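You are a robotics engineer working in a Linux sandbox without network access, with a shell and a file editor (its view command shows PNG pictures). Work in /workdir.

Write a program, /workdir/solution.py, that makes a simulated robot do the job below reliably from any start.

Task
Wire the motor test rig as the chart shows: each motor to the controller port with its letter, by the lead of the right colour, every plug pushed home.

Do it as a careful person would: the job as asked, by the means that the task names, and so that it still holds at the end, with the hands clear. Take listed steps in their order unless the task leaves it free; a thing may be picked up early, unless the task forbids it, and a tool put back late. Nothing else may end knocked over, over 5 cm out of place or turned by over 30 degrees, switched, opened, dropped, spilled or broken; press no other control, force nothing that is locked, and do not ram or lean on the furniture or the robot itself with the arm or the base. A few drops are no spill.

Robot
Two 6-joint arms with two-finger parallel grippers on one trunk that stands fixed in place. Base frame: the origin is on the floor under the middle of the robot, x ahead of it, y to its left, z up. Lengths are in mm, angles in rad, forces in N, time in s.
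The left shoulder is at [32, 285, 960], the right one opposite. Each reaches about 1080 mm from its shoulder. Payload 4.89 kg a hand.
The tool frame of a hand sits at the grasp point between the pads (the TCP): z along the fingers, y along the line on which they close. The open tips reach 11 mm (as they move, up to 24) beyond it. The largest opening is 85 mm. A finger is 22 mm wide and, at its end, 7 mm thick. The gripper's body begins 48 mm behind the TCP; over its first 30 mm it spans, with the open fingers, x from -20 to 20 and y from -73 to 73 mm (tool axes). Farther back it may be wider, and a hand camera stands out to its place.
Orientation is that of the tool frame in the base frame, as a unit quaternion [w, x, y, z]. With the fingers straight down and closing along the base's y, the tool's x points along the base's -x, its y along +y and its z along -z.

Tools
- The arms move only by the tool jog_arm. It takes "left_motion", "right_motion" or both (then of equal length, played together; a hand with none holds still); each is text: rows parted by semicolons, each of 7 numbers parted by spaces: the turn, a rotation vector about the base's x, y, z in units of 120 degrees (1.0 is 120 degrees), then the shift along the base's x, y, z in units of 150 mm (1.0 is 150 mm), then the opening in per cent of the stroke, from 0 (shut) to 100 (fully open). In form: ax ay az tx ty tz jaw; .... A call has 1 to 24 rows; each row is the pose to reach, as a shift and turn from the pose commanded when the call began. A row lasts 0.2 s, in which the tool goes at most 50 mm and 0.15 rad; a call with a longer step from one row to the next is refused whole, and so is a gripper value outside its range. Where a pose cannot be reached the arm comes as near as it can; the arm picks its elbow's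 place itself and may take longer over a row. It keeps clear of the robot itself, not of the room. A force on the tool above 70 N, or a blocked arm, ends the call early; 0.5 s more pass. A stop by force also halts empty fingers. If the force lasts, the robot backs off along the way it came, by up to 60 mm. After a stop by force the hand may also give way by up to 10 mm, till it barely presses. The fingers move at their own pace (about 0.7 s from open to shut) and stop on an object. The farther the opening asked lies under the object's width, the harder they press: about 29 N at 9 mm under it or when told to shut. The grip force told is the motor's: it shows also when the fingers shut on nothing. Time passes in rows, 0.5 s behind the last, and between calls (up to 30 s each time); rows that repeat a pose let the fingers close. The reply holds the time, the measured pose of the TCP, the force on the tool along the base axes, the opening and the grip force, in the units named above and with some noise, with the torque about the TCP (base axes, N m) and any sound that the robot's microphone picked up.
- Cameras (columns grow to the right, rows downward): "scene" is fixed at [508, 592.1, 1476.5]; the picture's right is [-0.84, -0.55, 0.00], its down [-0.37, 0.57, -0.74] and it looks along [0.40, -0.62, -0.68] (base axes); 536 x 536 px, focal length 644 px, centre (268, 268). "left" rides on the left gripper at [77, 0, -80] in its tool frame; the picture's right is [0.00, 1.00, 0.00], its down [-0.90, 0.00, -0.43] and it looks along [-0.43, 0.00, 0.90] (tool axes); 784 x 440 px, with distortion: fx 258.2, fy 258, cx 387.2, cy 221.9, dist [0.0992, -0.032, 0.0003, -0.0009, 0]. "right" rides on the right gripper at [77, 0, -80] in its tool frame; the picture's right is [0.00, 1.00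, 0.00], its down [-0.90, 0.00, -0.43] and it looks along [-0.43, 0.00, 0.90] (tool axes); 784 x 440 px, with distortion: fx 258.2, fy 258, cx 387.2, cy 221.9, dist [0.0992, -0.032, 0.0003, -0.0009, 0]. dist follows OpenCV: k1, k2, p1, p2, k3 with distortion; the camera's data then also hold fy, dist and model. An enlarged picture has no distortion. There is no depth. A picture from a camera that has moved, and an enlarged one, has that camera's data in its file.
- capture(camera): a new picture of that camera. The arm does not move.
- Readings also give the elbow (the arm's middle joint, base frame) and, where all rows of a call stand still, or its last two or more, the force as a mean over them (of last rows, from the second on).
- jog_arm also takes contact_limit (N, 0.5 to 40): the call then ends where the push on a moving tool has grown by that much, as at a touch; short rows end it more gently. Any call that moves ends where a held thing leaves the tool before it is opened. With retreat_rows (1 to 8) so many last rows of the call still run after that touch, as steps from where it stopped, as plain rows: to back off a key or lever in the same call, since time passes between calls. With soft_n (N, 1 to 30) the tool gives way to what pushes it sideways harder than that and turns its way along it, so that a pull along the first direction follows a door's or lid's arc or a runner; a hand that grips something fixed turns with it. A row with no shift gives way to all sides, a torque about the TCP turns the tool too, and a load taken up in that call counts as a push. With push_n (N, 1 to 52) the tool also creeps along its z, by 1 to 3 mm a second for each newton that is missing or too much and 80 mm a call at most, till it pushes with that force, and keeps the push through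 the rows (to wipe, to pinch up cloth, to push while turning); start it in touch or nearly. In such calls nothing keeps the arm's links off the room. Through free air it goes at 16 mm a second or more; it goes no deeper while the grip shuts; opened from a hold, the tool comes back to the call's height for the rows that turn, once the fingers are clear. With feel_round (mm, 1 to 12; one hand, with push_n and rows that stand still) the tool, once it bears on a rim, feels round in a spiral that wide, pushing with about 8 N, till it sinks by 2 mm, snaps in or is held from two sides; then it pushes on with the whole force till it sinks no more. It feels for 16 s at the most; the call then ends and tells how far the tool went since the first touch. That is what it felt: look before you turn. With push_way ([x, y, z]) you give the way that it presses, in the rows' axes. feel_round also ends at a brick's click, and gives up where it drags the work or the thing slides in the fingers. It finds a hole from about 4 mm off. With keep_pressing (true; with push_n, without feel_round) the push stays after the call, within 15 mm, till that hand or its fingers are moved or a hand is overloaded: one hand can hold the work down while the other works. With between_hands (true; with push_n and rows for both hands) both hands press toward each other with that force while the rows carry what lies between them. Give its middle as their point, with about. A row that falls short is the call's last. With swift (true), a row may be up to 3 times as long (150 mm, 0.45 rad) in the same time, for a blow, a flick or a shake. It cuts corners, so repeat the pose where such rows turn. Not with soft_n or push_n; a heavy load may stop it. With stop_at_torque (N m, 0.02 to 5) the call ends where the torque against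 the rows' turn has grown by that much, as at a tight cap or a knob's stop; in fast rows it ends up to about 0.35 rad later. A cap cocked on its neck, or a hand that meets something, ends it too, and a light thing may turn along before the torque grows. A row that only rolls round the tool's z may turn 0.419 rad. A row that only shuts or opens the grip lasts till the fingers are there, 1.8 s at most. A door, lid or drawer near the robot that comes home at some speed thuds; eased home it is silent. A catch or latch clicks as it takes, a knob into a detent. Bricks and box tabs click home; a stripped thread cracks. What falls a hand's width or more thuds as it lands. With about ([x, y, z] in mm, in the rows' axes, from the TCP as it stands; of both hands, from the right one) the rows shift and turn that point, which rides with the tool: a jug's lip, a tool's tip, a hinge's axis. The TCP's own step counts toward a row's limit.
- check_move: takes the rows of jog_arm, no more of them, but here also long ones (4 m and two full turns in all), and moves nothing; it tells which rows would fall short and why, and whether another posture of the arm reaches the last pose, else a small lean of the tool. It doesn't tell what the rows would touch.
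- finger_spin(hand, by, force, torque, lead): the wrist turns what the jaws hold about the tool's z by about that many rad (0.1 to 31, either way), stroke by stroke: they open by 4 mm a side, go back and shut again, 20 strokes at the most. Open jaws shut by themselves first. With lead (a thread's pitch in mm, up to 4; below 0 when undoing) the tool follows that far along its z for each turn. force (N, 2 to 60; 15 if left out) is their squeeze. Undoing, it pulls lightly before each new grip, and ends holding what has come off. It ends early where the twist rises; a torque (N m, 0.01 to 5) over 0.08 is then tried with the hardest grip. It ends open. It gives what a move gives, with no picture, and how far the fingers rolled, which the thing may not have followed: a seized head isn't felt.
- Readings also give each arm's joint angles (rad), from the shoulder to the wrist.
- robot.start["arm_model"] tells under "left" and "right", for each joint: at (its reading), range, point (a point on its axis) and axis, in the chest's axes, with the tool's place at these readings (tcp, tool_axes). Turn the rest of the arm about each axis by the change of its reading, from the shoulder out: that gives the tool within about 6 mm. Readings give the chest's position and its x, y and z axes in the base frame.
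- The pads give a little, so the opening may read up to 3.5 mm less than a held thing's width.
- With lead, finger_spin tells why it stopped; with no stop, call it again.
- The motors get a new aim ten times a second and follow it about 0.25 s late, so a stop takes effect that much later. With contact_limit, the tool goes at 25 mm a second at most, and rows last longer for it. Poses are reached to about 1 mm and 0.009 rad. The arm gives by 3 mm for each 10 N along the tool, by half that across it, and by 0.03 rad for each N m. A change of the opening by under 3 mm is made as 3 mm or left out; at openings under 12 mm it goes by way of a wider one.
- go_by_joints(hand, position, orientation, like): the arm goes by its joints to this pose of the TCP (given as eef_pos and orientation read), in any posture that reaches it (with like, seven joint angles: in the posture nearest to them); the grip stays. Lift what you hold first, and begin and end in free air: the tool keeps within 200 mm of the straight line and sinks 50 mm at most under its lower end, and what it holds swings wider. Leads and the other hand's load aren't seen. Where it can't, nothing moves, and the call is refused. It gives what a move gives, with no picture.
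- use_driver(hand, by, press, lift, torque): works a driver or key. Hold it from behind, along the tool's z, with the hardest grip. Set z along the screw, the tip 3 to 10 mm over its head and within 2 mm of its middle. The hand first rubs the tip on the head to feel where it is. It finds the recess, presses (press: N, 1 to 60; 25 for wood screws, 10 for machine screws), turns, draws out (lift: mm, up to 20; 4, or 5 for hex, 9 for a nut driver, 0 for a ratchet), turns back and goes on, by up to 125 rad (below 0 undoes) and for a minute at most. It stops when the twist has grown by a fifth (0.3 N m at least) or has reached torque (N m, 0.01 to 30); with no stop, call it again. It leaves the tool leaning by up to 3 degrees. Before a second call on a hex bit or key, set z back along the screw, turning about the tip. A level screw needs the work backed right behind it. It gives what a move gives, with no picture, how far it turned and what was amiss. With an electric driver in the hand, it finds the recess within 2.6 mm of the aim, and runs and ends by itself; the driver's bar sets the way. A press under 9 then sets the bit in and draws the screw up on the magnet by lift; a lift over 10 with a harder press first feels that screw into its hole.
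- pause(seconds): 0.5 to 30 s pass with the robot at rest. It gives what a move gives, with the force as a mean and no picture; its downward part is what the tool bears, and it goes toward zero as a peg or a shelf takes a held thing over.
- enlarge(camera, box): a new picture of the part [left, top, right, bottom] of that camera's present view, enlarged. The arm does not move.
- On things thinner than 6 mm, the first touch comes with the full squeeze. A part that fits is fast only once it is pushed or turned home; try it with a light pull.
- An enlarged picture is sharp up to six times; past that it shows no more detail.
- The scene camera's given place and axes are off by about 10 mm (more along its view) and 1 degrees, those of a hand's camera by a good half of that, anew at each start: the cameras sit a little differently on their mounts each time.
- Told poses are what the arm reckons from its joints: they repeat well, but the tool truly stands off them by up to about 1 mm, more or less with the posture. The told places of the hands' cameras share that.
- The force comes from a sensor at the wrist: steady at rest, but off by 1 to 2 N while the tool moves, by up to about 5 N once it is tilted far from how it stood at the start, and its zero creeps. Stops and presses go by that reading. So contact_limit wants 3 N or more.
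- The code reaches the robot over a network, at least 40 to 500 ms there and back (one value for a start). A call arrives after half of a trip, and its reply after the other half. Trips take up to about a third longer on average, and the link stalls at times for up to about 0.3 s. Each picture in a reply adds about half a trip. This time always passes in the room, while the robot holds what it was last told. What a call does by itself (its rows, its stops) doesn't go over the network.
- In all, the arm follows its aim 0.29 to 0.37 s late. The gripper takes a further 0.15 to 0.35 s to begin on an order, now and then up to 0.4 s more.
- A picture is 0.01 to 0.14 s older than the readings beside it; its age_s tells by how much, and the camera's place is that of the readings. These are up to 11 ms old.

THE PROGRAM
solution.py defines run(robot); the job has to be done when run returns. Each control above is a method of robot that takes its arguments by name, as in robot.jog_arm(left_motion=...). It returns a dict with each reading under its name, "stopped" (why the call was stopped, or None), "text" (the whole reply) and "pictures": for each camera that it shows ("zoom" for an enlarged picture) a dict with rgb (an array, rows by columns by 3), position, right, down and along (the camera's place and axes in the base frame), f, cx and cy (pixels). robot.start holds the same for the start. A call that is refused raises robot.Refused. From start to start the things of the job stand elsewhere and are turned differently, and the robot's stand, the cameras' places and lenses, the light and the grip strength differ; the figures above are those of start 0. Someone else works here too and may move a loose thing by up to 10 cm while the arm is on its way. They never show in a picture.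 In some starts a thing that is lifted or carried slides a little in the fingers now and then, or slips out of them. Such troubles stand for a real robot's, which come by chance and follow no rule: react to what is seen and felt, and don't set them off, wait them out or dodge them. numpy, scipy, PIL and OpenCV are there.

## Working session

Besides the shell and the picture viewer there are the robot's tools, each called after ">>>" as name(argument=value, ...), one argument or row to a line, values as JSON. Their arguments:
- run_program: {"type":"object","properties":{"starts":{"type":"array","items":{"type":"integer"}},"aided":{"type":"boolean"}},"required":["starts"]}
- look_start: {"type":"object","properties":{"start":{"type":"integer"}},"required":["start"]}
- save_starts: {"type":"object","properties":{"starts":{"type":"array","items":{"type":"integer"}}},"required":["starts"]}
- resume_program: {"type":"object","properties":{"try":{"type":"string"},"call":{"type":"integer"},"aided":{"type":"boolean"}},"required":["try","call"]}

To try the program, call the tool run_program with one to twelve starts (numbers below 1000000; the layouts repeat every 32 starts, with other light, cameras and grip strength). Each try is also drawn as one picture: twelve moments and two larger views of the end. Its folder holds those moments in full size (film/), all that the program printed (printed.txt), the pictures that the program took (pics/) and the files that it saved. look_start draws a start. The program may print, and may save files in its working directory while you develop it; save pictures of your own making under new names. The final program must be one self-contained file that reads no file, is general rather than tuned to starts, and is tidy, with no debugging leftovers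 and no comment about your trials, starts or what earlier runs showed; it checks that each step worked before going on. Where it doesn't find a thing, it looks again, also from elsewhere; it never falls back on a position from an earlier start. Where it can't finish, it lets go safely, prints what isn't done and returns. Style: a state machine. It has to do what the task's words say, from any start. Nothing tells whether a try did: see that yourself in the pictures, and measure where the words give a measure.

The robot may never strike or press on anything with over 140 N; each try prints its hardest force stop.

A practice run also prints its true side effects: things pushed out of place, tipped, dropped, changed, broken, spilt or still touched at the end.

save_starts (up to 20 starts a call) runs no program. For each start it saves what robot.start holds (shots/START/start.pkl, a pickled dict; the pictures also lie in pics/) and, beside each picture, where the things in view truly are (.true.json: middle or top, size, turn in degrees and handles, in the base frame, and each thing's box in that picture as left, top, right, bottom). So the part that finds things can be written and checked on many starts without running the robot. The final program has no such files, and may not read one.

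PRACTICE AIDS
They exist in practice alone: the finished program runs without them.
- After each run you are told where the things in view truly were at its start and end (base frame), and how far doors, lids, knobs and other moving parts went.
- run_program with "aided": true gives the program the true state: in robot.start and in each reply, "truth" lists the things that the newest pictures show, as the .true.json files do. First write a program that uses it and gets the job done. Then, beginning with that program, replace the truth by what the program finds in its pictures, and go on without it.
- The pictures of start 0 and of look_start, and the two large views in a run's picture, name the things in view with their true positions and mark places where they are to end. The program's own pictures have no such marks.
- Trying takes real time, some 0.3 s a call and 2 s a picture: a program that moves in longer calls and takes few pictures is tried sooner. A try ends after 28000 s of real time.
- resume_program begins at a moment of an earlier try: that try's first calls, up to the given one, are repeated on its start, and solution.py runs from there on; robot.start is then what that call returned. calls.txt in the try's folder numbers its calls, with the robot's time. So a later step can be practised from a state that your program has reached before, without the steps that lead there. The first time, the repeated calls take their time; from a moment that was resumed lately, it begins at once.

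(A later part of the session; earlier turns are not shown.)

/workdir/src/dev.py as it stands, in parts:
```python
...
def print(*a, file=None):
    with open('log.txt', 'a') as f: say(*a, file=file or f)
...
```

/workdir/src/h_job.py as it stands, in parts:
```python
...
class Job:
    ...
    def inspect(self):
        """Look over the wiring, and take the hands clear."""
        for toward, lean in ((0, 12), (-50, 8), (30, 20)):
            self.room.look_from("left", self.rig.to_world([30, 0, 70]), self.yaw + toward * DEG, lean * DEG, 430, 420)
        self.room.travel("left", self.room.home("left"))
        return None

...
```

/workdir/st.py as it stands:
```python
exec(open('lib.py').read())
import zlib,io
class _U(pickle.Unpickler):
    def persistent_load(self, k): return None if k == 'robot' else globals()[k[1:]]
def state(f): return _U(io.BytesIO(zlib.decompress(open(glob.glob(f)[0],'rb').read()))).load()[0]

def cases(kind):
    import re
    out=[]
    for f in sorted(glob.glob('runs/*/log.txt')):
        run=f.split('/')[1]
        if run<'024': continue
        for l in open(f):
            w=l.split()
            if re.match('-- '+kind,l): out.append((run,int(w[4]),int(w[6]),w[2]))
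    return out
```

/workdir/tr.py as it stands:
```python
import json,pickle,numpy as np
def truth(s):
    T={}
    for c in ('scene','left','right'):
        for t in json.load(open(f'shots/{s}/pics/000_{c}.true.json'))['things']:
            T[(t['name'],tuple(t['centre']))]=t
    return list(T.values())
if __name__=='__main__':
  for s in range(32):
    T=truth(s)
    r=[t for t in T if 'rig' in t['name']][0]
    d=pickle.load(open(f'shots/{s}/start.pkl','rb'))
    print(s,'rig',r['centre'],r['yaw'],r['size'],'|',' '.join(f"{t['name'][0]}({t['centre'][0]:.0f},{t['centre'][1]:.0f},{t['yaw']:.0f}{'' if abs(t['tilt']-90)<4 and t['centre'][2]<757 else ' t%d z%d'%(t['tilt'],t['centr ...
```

View /workdir/v/a.jpg

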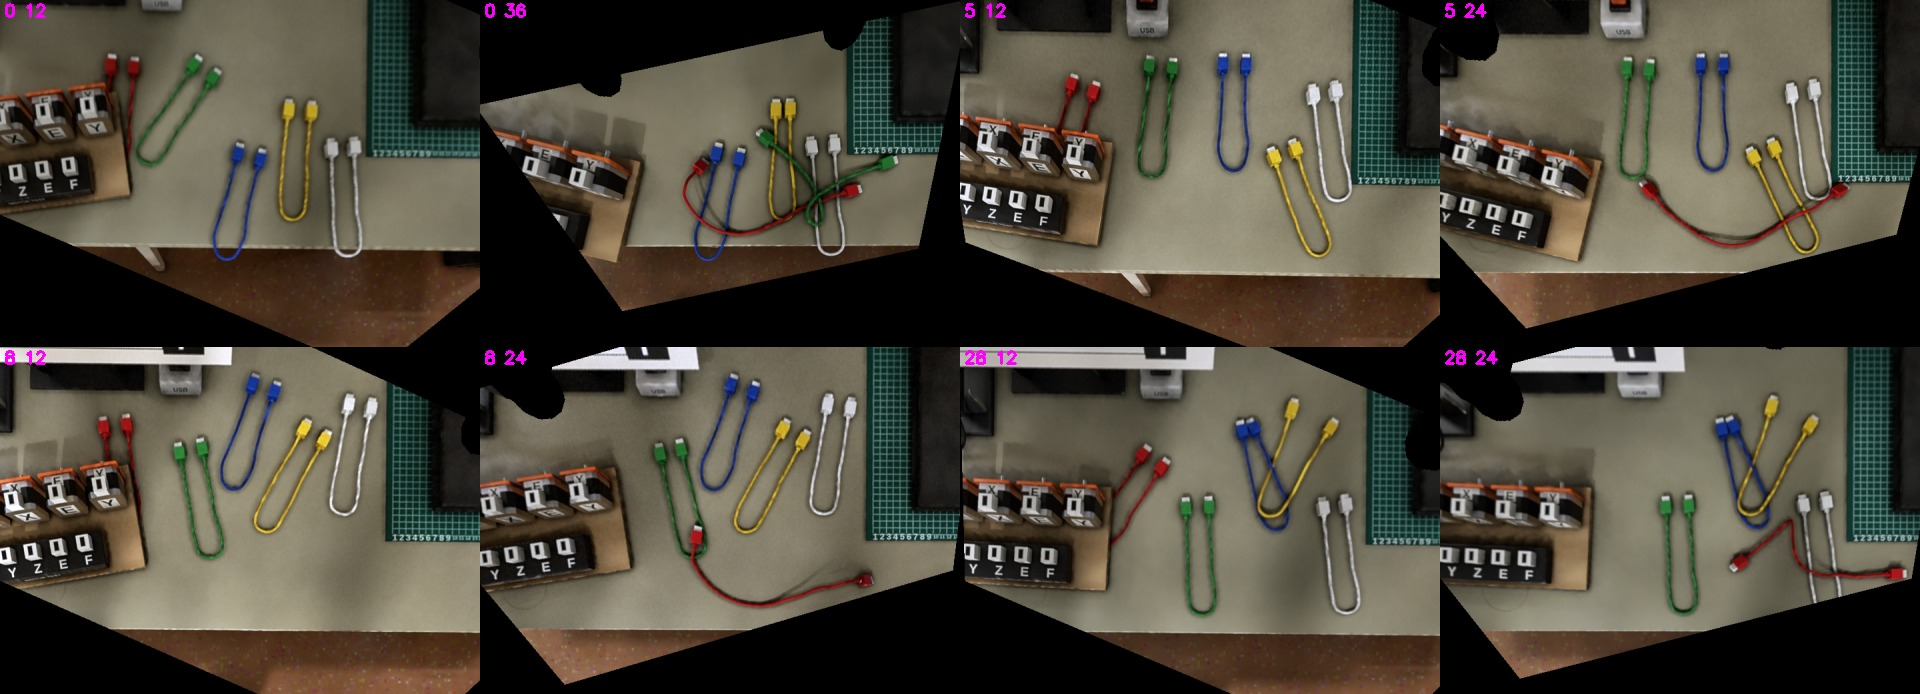

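```bash
cd /workdir && grep -v aloft runs/028_start8/log.txt | tail -28 | cut -c1-150; cat > k20.py <<'EOF'
exec(open('st.py').read())
from tr import truth
import inspect
print(inspect.getsource(truth))
EOF
python3 k20.py; cat k1.py | head -40
```

```text
SETBACK yellow ['take_first', 'take_hanging', 'sight_plug'] could not find the yellow plug
-- recover yellow call 389 pic 117 t 803.5
lay [ 183.75 -464.81  294.23] [  41.7  -268.59   39.23] 72.39436
-- choose_lead yellow call 397 pic 117 t 829.9
lead 209 False
-- pick_cord yellow call 399 pic 118 t 833.3
touch 2.105522215809742 lean 0.0 [ 154.59 -363.68    2.  ]
-- lift_lead yellow call 406 pic 119 t 843.7
-- unhook yellow call 407 pic 119 t 847.6
hooked 1554 [-0.95 -0.2 ] 287.9999999999999 75.0
hooked 2620 [-0.23  0.24] 212.0 75.0
-- take_first yellow call 423 pic 125 t 881.3
plug fit 1.3819531066521549 (array([0.78, 0.65]), array([ 0.09,  0.27,  0.17, -0.24]))
plug p=[-43.39  38.2    5.09] tilt=25.6 nose=[-0.42 -0.08 -0.9 ] wide_az=-103.1
close fit [0.76 0.66 0.84] [-0.2   0.13  0.33] [-0.01  0.56  0.22]
gap 14.7
-- let_hang yellow call 433 pic 128 t 897.1
-- pinch_second yellow call 437 pic 128 t 906.3
plug fit 1.517983575440258 (array([0.87, 0.84]), array([ 0.03, -0.23,  0.17,  0.2 ]))
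plug p=[ -8.87 -20.91   6.67] tilt=9.6 nose=[ 0.09  0.14 -0.99] wide_az=60.6
swing (-30, array([0, 0, 0]))
plug fit 1.4878562714193262 (array([0.82, 0.83]), array([-0.02, -0.1 ,  0.11,  0.06]))
plug p=[ 0.38  0.02 -0.19] tilt=9.4 nose=[ 0.09  0.14 -0.99] wide_az=60.5
swing (30, array([0, 0, 0]))
plug fit 1.4987693716826724 (array([0.84, 0.8 ]), array([ 0.05, -0.19,  0.13,  0.16]))
plug p=[-0.41 -0.08  0.6 ] tilt=9.4 nose=[ 0.06  0.15 -0.99] wide_az=60.4
swing (-30, array([0, 0, 0]))
SETBACK yellow ['pinch_second', 'take_hanging'] the yellow plug does not hang so that it can be taken
def truth(s):
    T={}
    for c in ('scene','left','right'):
        for t in json.load(open(f'shots/{s}/pics/000_{c}.true.json'))['things']:
            T[(t['name'],tuple(t['centre']))]=t
    return list(T.values())

exec(open('lib.py').read())
from tr import truth
def rigs():
    out=[]
    for s in range(32):
        r=([t for t in truth(s) if 'rig' in t['name']]+[dict(centre=[800,250,783],yaw=-90)])[0]
        yaw=(r['yaw']+90)*DEG;c=np.array(r['centre'],float)
        out.append(Pose(np.r_[(c-35.5*heading(yaw))[:2],750],turn(Z*yaw)))
    return out
class H: opening={'left':30.,'right':3.}
def mkroom(rig):
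    r=Room(H);r.rig=rig;return r
if __name__=='__main__':
  R=rigs()
  print([(int(r.p[0]),int(r.p[1]),int(azimuth(r.R[:,0])/DEG)) for r in R])
  for s in sorted(range(32),key=lambda s:-norm(R[s].p-SHOULDER))[:4]+[min(range(32),key=lambda s:R[s].p[0]),min(range(32),key=lambda s:R[s].p[1])]:
    rig=R[s];room=mkroom(rig);room.chart=Pose(rig.p+[300,-80,200],axes(X,-Y))
    for m in (5,6,7,9):
        A=rig.to_world(SOCKETS[m]);best={}
        for psi,d,h,az,sl,ls in itertools.product((0,10,20,30,40,50),(170,),(80,),range(50,121,10),(65,80),(48,)):
            plug=Pose(np.r_[(A-d*heading(psi*DEG))[:2],750+h],axes(-Z,-heading(psi*DEG)))
            L=plug@plug_grip(ls*DEG,X)
            Rr=leaning(az*DEG,sl*DEG);Rt=Pose(plug.p+82*Z-Rr@[0,0,12],Rr)
            c=min(room.pair_clearance(L,Rt),room.pair_clearance(L.backed(50),Rt))
            if c>3: best.setdefault((psi,d),[]).append(az)
        print(s,rig.p[:2].round(),m,{k[0]:(min(v),max(v)) for k,v in best.items()})
```

```bash
cd /workdir && ls && wc -l src/*.py && cat mk.py && cat src/a_core.py
```

```text
__pycache__
ba.py
base.py
ed.py
k0.py
k1.py
k10.py
k11.py
k12.py
k13.py
k14.py
k15.py
k16.py
k17.py
k18.py
k19.py
k2.py
k20.py
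k3.py
k4.py
k5.py
k6.py
k7.py
k8.py
k9.py
lg.py
lib.py
mk.py
mk.sh
mock.py
mont.py
old_h_job_P.txt
ov.py
p6.pkl
pics
pk.py
pv.py
rod.py
rod2.py
rod3.py
runs
shots
solution.py
src
src_025
st.py
start0
t1.py
t2.py
t3.py
t4.py
t5.py
t6.py
t7.py
t8.py
t9.py
tr.py
v
x6.pkl
   431 src/a_core.py
   143 src/b_rig.py
   115 src/c_chart.py
   156 src/d_leads.py
   103 src/dev.py
   111 src/e_room.py
   215 src/f_plug.py
   603 src/h_job.py
    15 src/main.py
    32 src/probe1.py
    19 src/probe10.py
    32 src/probe2.py
     5 src/probe3.py
    34 src/probe4.py
    15 src/probe5.py
    15 src/probe6.py
    22 src/probe7.py
    23 src/probe8.py
    27 src/probe9.py
  2116 total
#!/usr/bin/env python3
"""mk.py main.py [state.bin ...]"""
import sys,glob,py_compile
t=''.join(open(f).read() for f in sorted(glob.glob('/workdir/src/[a-h]_*.py')))
if len(sys.argv)==1: t=''.join(l for l in t.splitlines(True) if not l.rstrip().endswith('#dbg'))
if len(sys.argv)>1:
    t+=open('/workdir/src/dev.py').read()
    if len(sys.argv)>2: t+='RESUME = %r\n'%[open(glob.glob(a)[0],'rb').read() for a in sys.argv[2:]]
    t+=open(sys.argv[1]).read()
open('/workdir/solution.py','w').write(t);py_compile.compile('/workdir/solution.py',doraise=True)
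"""Wire the motor test rig as its chart shows.

The left hand reads the rig and the chart, and draws out any lead that the rig
stands on. Then, lead by lead: the right hand lifts the lead off the bench by its
cord, the left hand takes the plug that hangs from it, the right hand pinches
the nose of the other plug, the left hand pushes its plug into the motor, takes
the other one over and pushes it into the controller's port.
Lengths are in mm and angles in rad, in the robot's base frame.
"""
import collections
import functools
import itertools
import math

import cv2
import numpy as np
from scipy import ndimage
from scipy.optimize import least_squares, linear_sum_assignment
from scipy.spatial import cKDTree
from scipy.spatial.transform import Rotation

X, Y, Z = np.eye(3)
DEG = math.pi / 180
HANDS = ("left", "right")
OTHER = {"left": "right", "right": "left"}


class Setback(Exception):
    """A step did not work; the state machine decides what comes next."""


# ---------------------------------------------------------------- geometry

def unit(v):
    v = np.asarray(v, float)
    return v / (np.linalg.norm(v) + 1e-12)


def norm(v):
    return float(np.linalg.norm(v))


def cross(a, b):
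    return np.array([a[1] * b[2] - a[2] * b[1], a[2] * b[0] - a[0] * b[2], a[0] * b[1] - a[1] * b[0]])


def heading(angle):
    return np.array([math.cos(angle), math.sin(angle), 0.0])


def azimuth(v):
    return math.atan2(v[1], v[0])


def wrap(angle, period=2 * math.pi):
    return (angle + period / 2) % period - period / 2


def turn(rotvec):
    return cv2.Rodrigues(np.asarray(rotvec, float).reshape(3, 1))[0]


def turn_between(a, b):
    """Rotation vector that carries the axes a onto the axes b."""
    return Rotation.from_matrix(b @ a.T).as_rotvec()


def axes(z, x):
    """Right-handed axes with this z, and their x as near to the given one as can be."""
    z = unit(z)
    x = unit(x - z * (z @ x))
    return np.column_stack([x, cross(z, x), z])


def leaning(toward, lean):
    """Tool axes: fingers down, swung toward an azimuth by lean, the camera trailing."""
    return turn(Z * toward) @ turn(-Y * lean) @ np.diag([-1.0, 1.0, -1.0])


class Pose:
    def __init__(self, p, R):
        self.p, self.R = np.asarray(p, float), np.asarray(R, float)

    def __matmul__(self, other):
        return Pose(self.p + self.R @ other.p, self.R @ other.R)

    def inverse(self):
        return Pose(-self.R.T @ self.p, self.R.T)

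    def to_world(self, points):
        return np.asarray(points, float) @ self.R.T + self.p

    def to_local(self, points):
        return (np.asarray(points, float) - self.p) @ self.R

    def shifted(self, v):
        return Pose(self.p + v, self.R)

    def backed(self, distance):
        return self.shifted(-distance * self.R[:, 2])

    def turned(self, rotvec, about):
        Q = turn(rotvec)
        return Pose(about + Q @ (self.p - about), Q @ self.R)

    def toward(self, other, share):
        return Pose(self.p + share * (other.p - self.p), turn(share * turn_between(self.R, other.R)) @ self.R)


def crossing(start, way, half):
    """How far from their starts lines enter and leave a box round the origin."""
    half = np.asarray(half)
    first, second = (-half - start) / (way + 1e-9), (half - start) / (way + 1e-9)
    return np.minimum(first, second).max(-1), np.maximum(first, second).min(-1)


# ---------------------------------------------------------------- the arms

SHOULDER = np.array([60.0, -420.0, 960.0])  # of the right arm; the left one is its mirror image
UPPER_ARM, FOREARM, ARM_OFFSET, WRIST, TOOL = 425.0, 392.0, 134.0, 100.0, 242.0
JOINT_LOW = np.array([-2.9, -1.6, 0.25, -1.05, 0.25, -2.98])
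JOINT_HIGH = np.array([2.9, 1.9, 2.75, 4.65, 2.5, 2.98])
MIRROR = {"left": np.diag([1.0, -1.0, 1.0]), "right": np.eye(3)}
STROKE = 85.0
TIP = 23.7  # how far nearly shut fingers reach beyond the TCP
FINGER_BALLS = 20  # so many of hand_balls() belong to the fingers
CAMERA = Pose([77.0, 0.0, -80.0], axes([-0.43, 0, 0.90], Y))


def joints_for(hand, pose):
    """Joint angles for a tool pose in the arm's usual posture, or None if out of range."""
    M = MIRROR[hand]
    R = M @ pose.R @ M
    w = M @ pose.p - TOOL * R[:, 2] - SHOULDER
    if math.hypot(w[0], w[1]) <= ARM_OFFSET:
        return None
    pan = azimuth(w) - math.asin(ARM_OFFSET / math.hypot(w[0], w[1]))
    ahead, aside = heading(pan), heading(pan + math.pi / 2)
    u = unit(cross(R[:, 2], aside))
    x, z = (w - WRIST * u) @ ahead, (w - WRIST * u)[2]
    bend = (x * x + z * z - UPPER_ARM ** 2 - FOREARM ** 2) / (2 * UPPER_ARM * FOREARM)
    if abs(bend) > 1:
        return None
    elbow = math.acos(bend)
    lift = math.atan2(x, z) - math.atan2(FOREARM * math.sin(elbow), UPPER_ARM + FOREARM * bend)
    pitch = wrap(lift + elbow - math.atan2(-u[2], u @ ahead) - 1.8) + 1.8
    q = np.array([pan, lift, elbow, pitch, math.acos(np.clip(R[:, 2] @ aside, -1, 1)),
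                  math.atan2(u @ R[:, 1], -u @ R[:, 0])])
    return q if np.all(q > JOINT_LOW) and np.all(q < JOINT_HIGH) else None


def ease(hand, pose):
    """How far the joints stay from their limits at a tool pose; below zero if it is out of reach."""
    q = joints_for(hand, pose)
    return -1.0 if q is None else float(min((q - JOINT_LOW).min(), (JOINT_HIGH - q).min()))


def arm_at(hand, q):
    """The tool pose, and the elbow and the three wrist joints, at these joint angles."""
    ahead, aside = heading(q[0]), heading(q[0] + math.pi / 2)
    elbow = SHOULDER + 7 * aside + UPPER_ARM * (math.sin(q[1]) * ahead + math.cos(q[1]) * Z)
    first = elbow + FOREARM * (math.sin(q[1] + q[2]) * ahead + math.cos(q[1] + q[2]) * Z)
    second = first + (ARM_OFFSET - 7) * aside
    u = math.cos(q[1] + q[2] - q[3]) * ahead - math.sin(q[1] + q[2] - q[3]) * Z
    along = math.cos(q[4]) * aside + math.sin(q[4]) * cross(aside, u)
    third = second + WRIST * u
    M = MIRROR[hand]
    R = axes(along, -u) @ turn(Z * q[5])
    return Pose(M @ (third + TOOL * along), M @ R @ M), np.array([elbow, first, second, third]) @ M


@functools.lru_cache(maxsize=64)
def hand_balls(gap):
    """Balls (x, y, z, radius; tool frame) that cover the gripper and its camera."""
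    y, tip = gap / 2, TIP - 12.7 * (gap / STROKE) ** 2.5
    finger = [(x, y + 3.5, tip - d, 5) for x in (-6, 6) for d in (5, 13, 21)]
    finger += [(0, y + 10, tip - 30, 13), (0, y + 15, tip - 48, 17), (0, 0.75 * y + 24, -45, 21), (0, 42, -66, 25)]
    body = [(0, 0, -68, 27), (-40, 0, -96, 26), (82, 0, -92, 21), (55, 0, -108, 10)]
    body += [(0, 0, z, 42) for z in (-118, -160, -200)]
    return np.array(finger + [(x, -s, z, r) for x, s, z, r in finger] + body, float)


def placed(pose, balls):
    return np.column_stack([pose.to_world(balls[:, :3]), balls[:, 3]])


def arm_balls(hand, pose, gap, q=None):
    """Balls (x, y, z, radius; base frame) that cover hand, wrist and forearm, or None if out of reach."""
    q = joints_for(hand, pose) if q is None else q
    if q is None:
        return None
    elbow, first, second, third = arm_at(hand, q)[1]
    links = [first + s * (elbow - first) for s in (0, 0.2, 0.4, 0.6)]
    links += [(first + second) / 2, second, (second + third) / 2, third, third + 0.2 * (third - pose.p)]
    return np.vstack([placed(pose, hand_balls(gap)), np.column_stack([links, np.full(len(links), 55.0)])])


def room_between(a, b):
    return float((np.linalg.norm(a[:, None, :3] - b[:, :3], axis=2) - a[:, 3:] - b[:, 3]).min())


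def room_to_box(balls, frame, half):
    return float((np.linalg.norm(np.maximum(np.abs(frame.to_local(balls[:, :3])) - half, 0), axis=1)
                  - balls[:, 3]).min())


def route(hand, start, goal, q_start):
    """The way between two tool poses as a function of 0..1: straight if the joints allow it."""
    q_goal = joints_for(hand, goal)
    if q_goal is None:
        raise Setback(f"a pose is out of the {hand} arm's reach")
    steps = [q_start] + [joints_for(hand, start.toward(goal, s)) for s in np.linspace(0, 1, 17)[1:]]
    short = norm(goal.p - start.p) < 40 and norm(turn_between(start.R, goal.R)) < 0.2
    if short or all(q is not None for q in steps) and np.abs(np.diff(steps, axis=0)).max() < 0.5:
        return lambda s: start.toward(goal, s)

    def by_joints(s):
        pose = arm_at(hand, q_start + s * (q_goal - q_start))[0]
        straight = Pose(start.p + s * (goal.p - start.p), pose.R)
        return straight if on_line else pose

    swept = [Pose(start.p + s * (goal.p - start.p), arm_at(hand, q_start + s * (q_goal - q_start))[0].R)
             for s in np.linspace(0, 1, 25)[1:]]
    steps = [q_start] + [joints_for(hand, pose) for pose in swept]
    on_line = all(q is not None for q in steps) and np.abs(np.diff(steps, axis=0)).max() < 0.5
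    return by_joints


# ---------------------------------------------------------------- pictures

RING = np.array([heading(a) for a in np.arange(12) * math.pi / 6])
WHITE = 200.0  # pictures are balanced so that lit white plastic reads this


class View:
    """An undistorted picture, with the pose of the camera that took it."""

    def __init__(self, picture, offset, mount, white):
        self.rgb = (picture["rgb"] * (WHITE / white)).astype(np.float32)
        self.told = Pose(picture["position"] - offset, axes(picture["along"], np.asarray(picture["right"])))
        self.f = float(picture["f"])
        self.centre = np.array([picture["cx"], picture["cy"]]) - 0.5
        self.pose = self.told @ mount
        self.clear = np.ones(self.rgb.shape[:2], np.float32)

    def project(self, points):
        v = self.pose.to_local(points)
        return v[..., :2] / np.maximum(v[..., 2:], 1.0) * self.f + self.centre

    def rays(self, pixels):
        flat = (np.asarray(pixels, float) - self.centre) / self.f
        return np.concatenate([flat, np.ones(flat.shape[:-1] + (1,))], -1) @ self.pose.R.T

    def on_level(self, pixels, z):
        rays = self.rays(pixels)
        return self.pose.p + rays * (z - self.pose.p[2]) / np.minimum(rays[..., 2:], -1e-3)

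    def hide(self, balls):
        """Rule out the parts of the picture that these balls cover."""
        for *centre, radius in balls:
            v = self.pose.to_local(centre)
            if v[2] > radius + 5:
                rim = centre + (radius + 2.5) * RING @ axes(centre - self.pose.p, self.pose.R[:, 0]).T
                cv2.fillConvexPoly(self.clear, np.clip(self.project(rim), -9999, 9999).astype(np.int32), 0)

    def shows(self, points):
        uv = self.project(points)
        return np.all((uv >= 1) & (uv <= np.array(self.clear.shape[::-1]) - 2), -1) & (sample(self.clear, uv) > 0.5)

    def scale(self, point):
        """Pixels per mm at a point."""
        return self.f / max(self.pose.to_local(point)[2], 1.0)

    def sample(self, points, image=None):
        return sample(self.rgb if image is None else image, self.project(points))


def sample(image, pixels):
    """Bilinear look-up at any array of pixel positions."""
    flat = np.asarray(pixels, np.float32).reshape(-1, 2)
    padded = np.pad(flat, ((0, 512 - len(flat) % 512), (0, 0))).reshape(-1, 512, 2)
    out = cv2.remap(image, padded, None, cv2.INTER_LINEAR, borderMode=cv2.BORDER_REPLICATE)
    return out.reshape((-1,) + image.shape[2:])[:len(flat)].reshape(np.shape(pixels)[:-1] + image.shape[2:])


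def sheet(centre, right, down, width, height, step):
    """A grid of points on a flat rectangle, as rows by columns."""
    u, v = np.meshgrid(np.arange(-width / 2, width / 2, step), np.arange(-height / 2, height / 2, step))
    return centre + u[..., None] * right + v[..., None] * down


def blur(image, sigma):
    return cv2.GaussianBlur(image, (0, 0), sigma)


def disc(radius):
    size = 2 * max(1, int(round(radius))) + 1
    return cv2.getStructuringElement(cv2.MORPH_ELLIPSE, (size, size))


# ---------------------------------------------------------------- the robot

class Hands:
    """Moves the arms to absolute poses and takes pictures with the hand cameras."""

    def __init__(self, robot):
        self.robot = robot
        self.reply = robot.start
        self.lens = {h: robot.start["pictures"][h] for h in HANDS}
        self.mount = {h: Pose(np.zeros(3), np.eye(3)) for h in HANDS}
        self.white = {h: np.full(3, WHITE) for h in HANDS}
        self.offsets = {h: [self.lens[h]["position"] - (self.measured(h) @ CAMERA).p] for h in HANDS}
        self.aim = {h: self.measured(h) for h in HANDS}
        self.opening = {h: min(STROKE, self.gap(h)) for h in HANDS}

    def measured(self, hand):
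        w, x, y, z = self.reply[hand + "_orientation"]
        return Pose(self.reply[hand + "_eef_pos"], Rotation.from_quat([x, y, z, w]).as_matrix())

    def gap(self, hand):
        return self.reply[hand + "_finger_gap"]

    def holds(self, hand):
        return self.opening[hand] == 0 and self.gap(hand) > 1.2

    def heard(self, sound):
        return any(sound in line for line in self.reply["text"].splitlines() if line.startswith("heard"))

    def force(self, hand):  #dbg
        return np.array(self.reply[hand + "_ft_force"])  #dbg

    def joints(self, hand):
        return np.array(self.reply[hand + "_joint angles"])[[0, 1, 3, 4, 5, 6]]

    def play(self, paths, **options):
        """One jog_arm call through lists of poses. Returns why it stopped early, or None."""
        for hand, path in paths.items():
            aim = self.aim[hand]
            rows = [[*turn_between(aim.R, pose.R) / (120 * DEG), *(pose.p - aim.p) / 150,
                     100 * self.opening[hand] / STROKE] for pose in path]
            options[hand + "_motion"] = "; ".join(" ".join(f"{v:.5f}" for v in row) for row in rows)
        try:
            self.reply = self.robot.jog_arm(**options)
        except self.robot.Refused as refusal:
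            raise Setback(f"a move was refused: {refusal}")
        for hand, path in paths.items():
            crept = self.reply["stopped"] or "push_n" in options
            self.aim[hand] = self.measured(hand) if crept else path[-1]
        return self.reply["stopped"]

    def go(self, left=None, right=None, speed=220.0, rest=0):
        """Glide one or both hands to their goals; a way that is blocked is a setback."""
        goals = {h: g for h, g in zip(HANDS, (left, right)) if g is not None}
        ways = {h: route(h, self.aim[h], g, self.joints(h)) for h, g in goals.items()}
        shares = np.linspace(0, 1, 25)
        cost = np.zeros(24)
        for way in ways.values():
            poses = [way(s) for s in shares]
            cost = np.maximum(cost, [max(norm(b.p - a.p) / (0.2 * speed), norm(turn_between(a.R, b.R)) / 0.13)
                                     for a, b in zip(poses, poses[1:])])
        total = np.r_[0, np.cumsum(cost + 1e-6)]
        ramp = [0.5] if total[-1] > 1.5 else []
        pace = np.cumsum(ramp + [1.0] * max(1, math.ceil(total[-1] - len(ramp))) + ramp)
        rows = list(np.interp(pace / pace[-1] * total[-1], total, shares)) + [1.0] * rest
        for part in np.array_split(rows, math.ceil(len(rows) / 24)):
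            stopped = self.play({h: [way(s) for s in part] for h, way in ways.items()})
            if stopped:
                raise Setback(f"a move ended early: {stopped}")
        for hand, goal in goals.items():
            self.check_arrival(hand, goal, 6)

    def check_arrival(self, hand, goal, tolerance):
        if norm(self.measured(hand).p - goal.p) > tolerance:
            self.aim[hand] = self.measured(hand)
            raise Setback(f"the {hand} arm did not get where it should")

    def move(self, hand, goal, **options):
        self.go(**{hand: goal}, **options)

    def feel(self, hand, goal, limit=4.0):
        """Creep straight toward a goal. Returns whether something was touched on the way."""
        start = self.aim[hand]
        rows = min(24, max(1, math.ceil(norm(goal.p - start.p) / 5)))
        if self.play({hand: [start.toward(goal, (i + 1) / rows) for i in range(rows)]}, contact_limit=limit):
            return True
        self.check_arrival(hand, goal, 12)
        return False

    def settle(self, hand, goal):
        """Go to a pose close by and take out what the arm is off by."""
        self.move(hand, goal, speed=60.0, rest=2)
        now = self.measured(hand)
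        if norm(now.p - goal.p) > 0.35:
            self.move(hand, self.aim[hand].shifted(goal.p - now.p), rest=2)

    def jaws(self, hand, opening):
        self.opening[hand] = opening
        self.play({hand: [self.aim[hand]] * 3})
        return self.gap(hand)

    def wait(self, seconds):
        self.reply = self.robot.pause(seconds=seconds)
        self.aim = {h: self.measured(h) for h in HANDS}

    def camera(self, hand):
        return self.measured(hand) @ CAMERA @ self.mount[hand]

    def look(self, hand, target, width):
        """An enlarged picture round a point, about width mm wide there."""
        lens = self.lens[hand]
        rows, columns = lens["rgb"].shape[:2]
        v = self.camera(hand).to_local(target)
        flat = v[:2] / max(v[2], 1.0)
        r2 = min(flat @ flat, 2.0)
        middle = flat * (1 + lens["dist"][0] * r2 + lens["dist"][1] * r2 * r2) * lens["f"] + [lens["cx"], lens["cy"]]
        half = np.clip(width / 2 * lens["f"] / max(v[2], 1.0), columns / 12, columns / 2) * np.array([1, rows / columns])
        middle = np.clip(middle, half, np.array([columns, rows]) - half)
        box = [int(round(c)) for c in (*(middle - half), *(middle + half))]
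        picture = self.robot.enlarge(camera=hand, box=box)["pictures"]["zoom"]
        # The told places of camera and tool differ by a steady bit; pictures are put in the tool's reckoning.
        self.offsets[hand].append(picture["position"] - (self.measured(hand) @ CAMERA).p)
        view = View(picture, np.median(self.offsets[hand], axis=0), self.mount[hand], self.white[hand])
        view.hide(placed(self.measured(hand), hand_balls(self.gap(hand))[:FINGER_BALLS]))
        return view


def viewpoint(target, toward, lean, distance, above=0.0):
    """A tool pose whose camera sees the target at this distance, that much above its picture's middle."""
    R = leaning(toward, lean)
    sight = R @ CAMERA.R @ turn(X * above) @ Z
    return Pose(target - distance * sight - R @ CAMERA.p, R)
```

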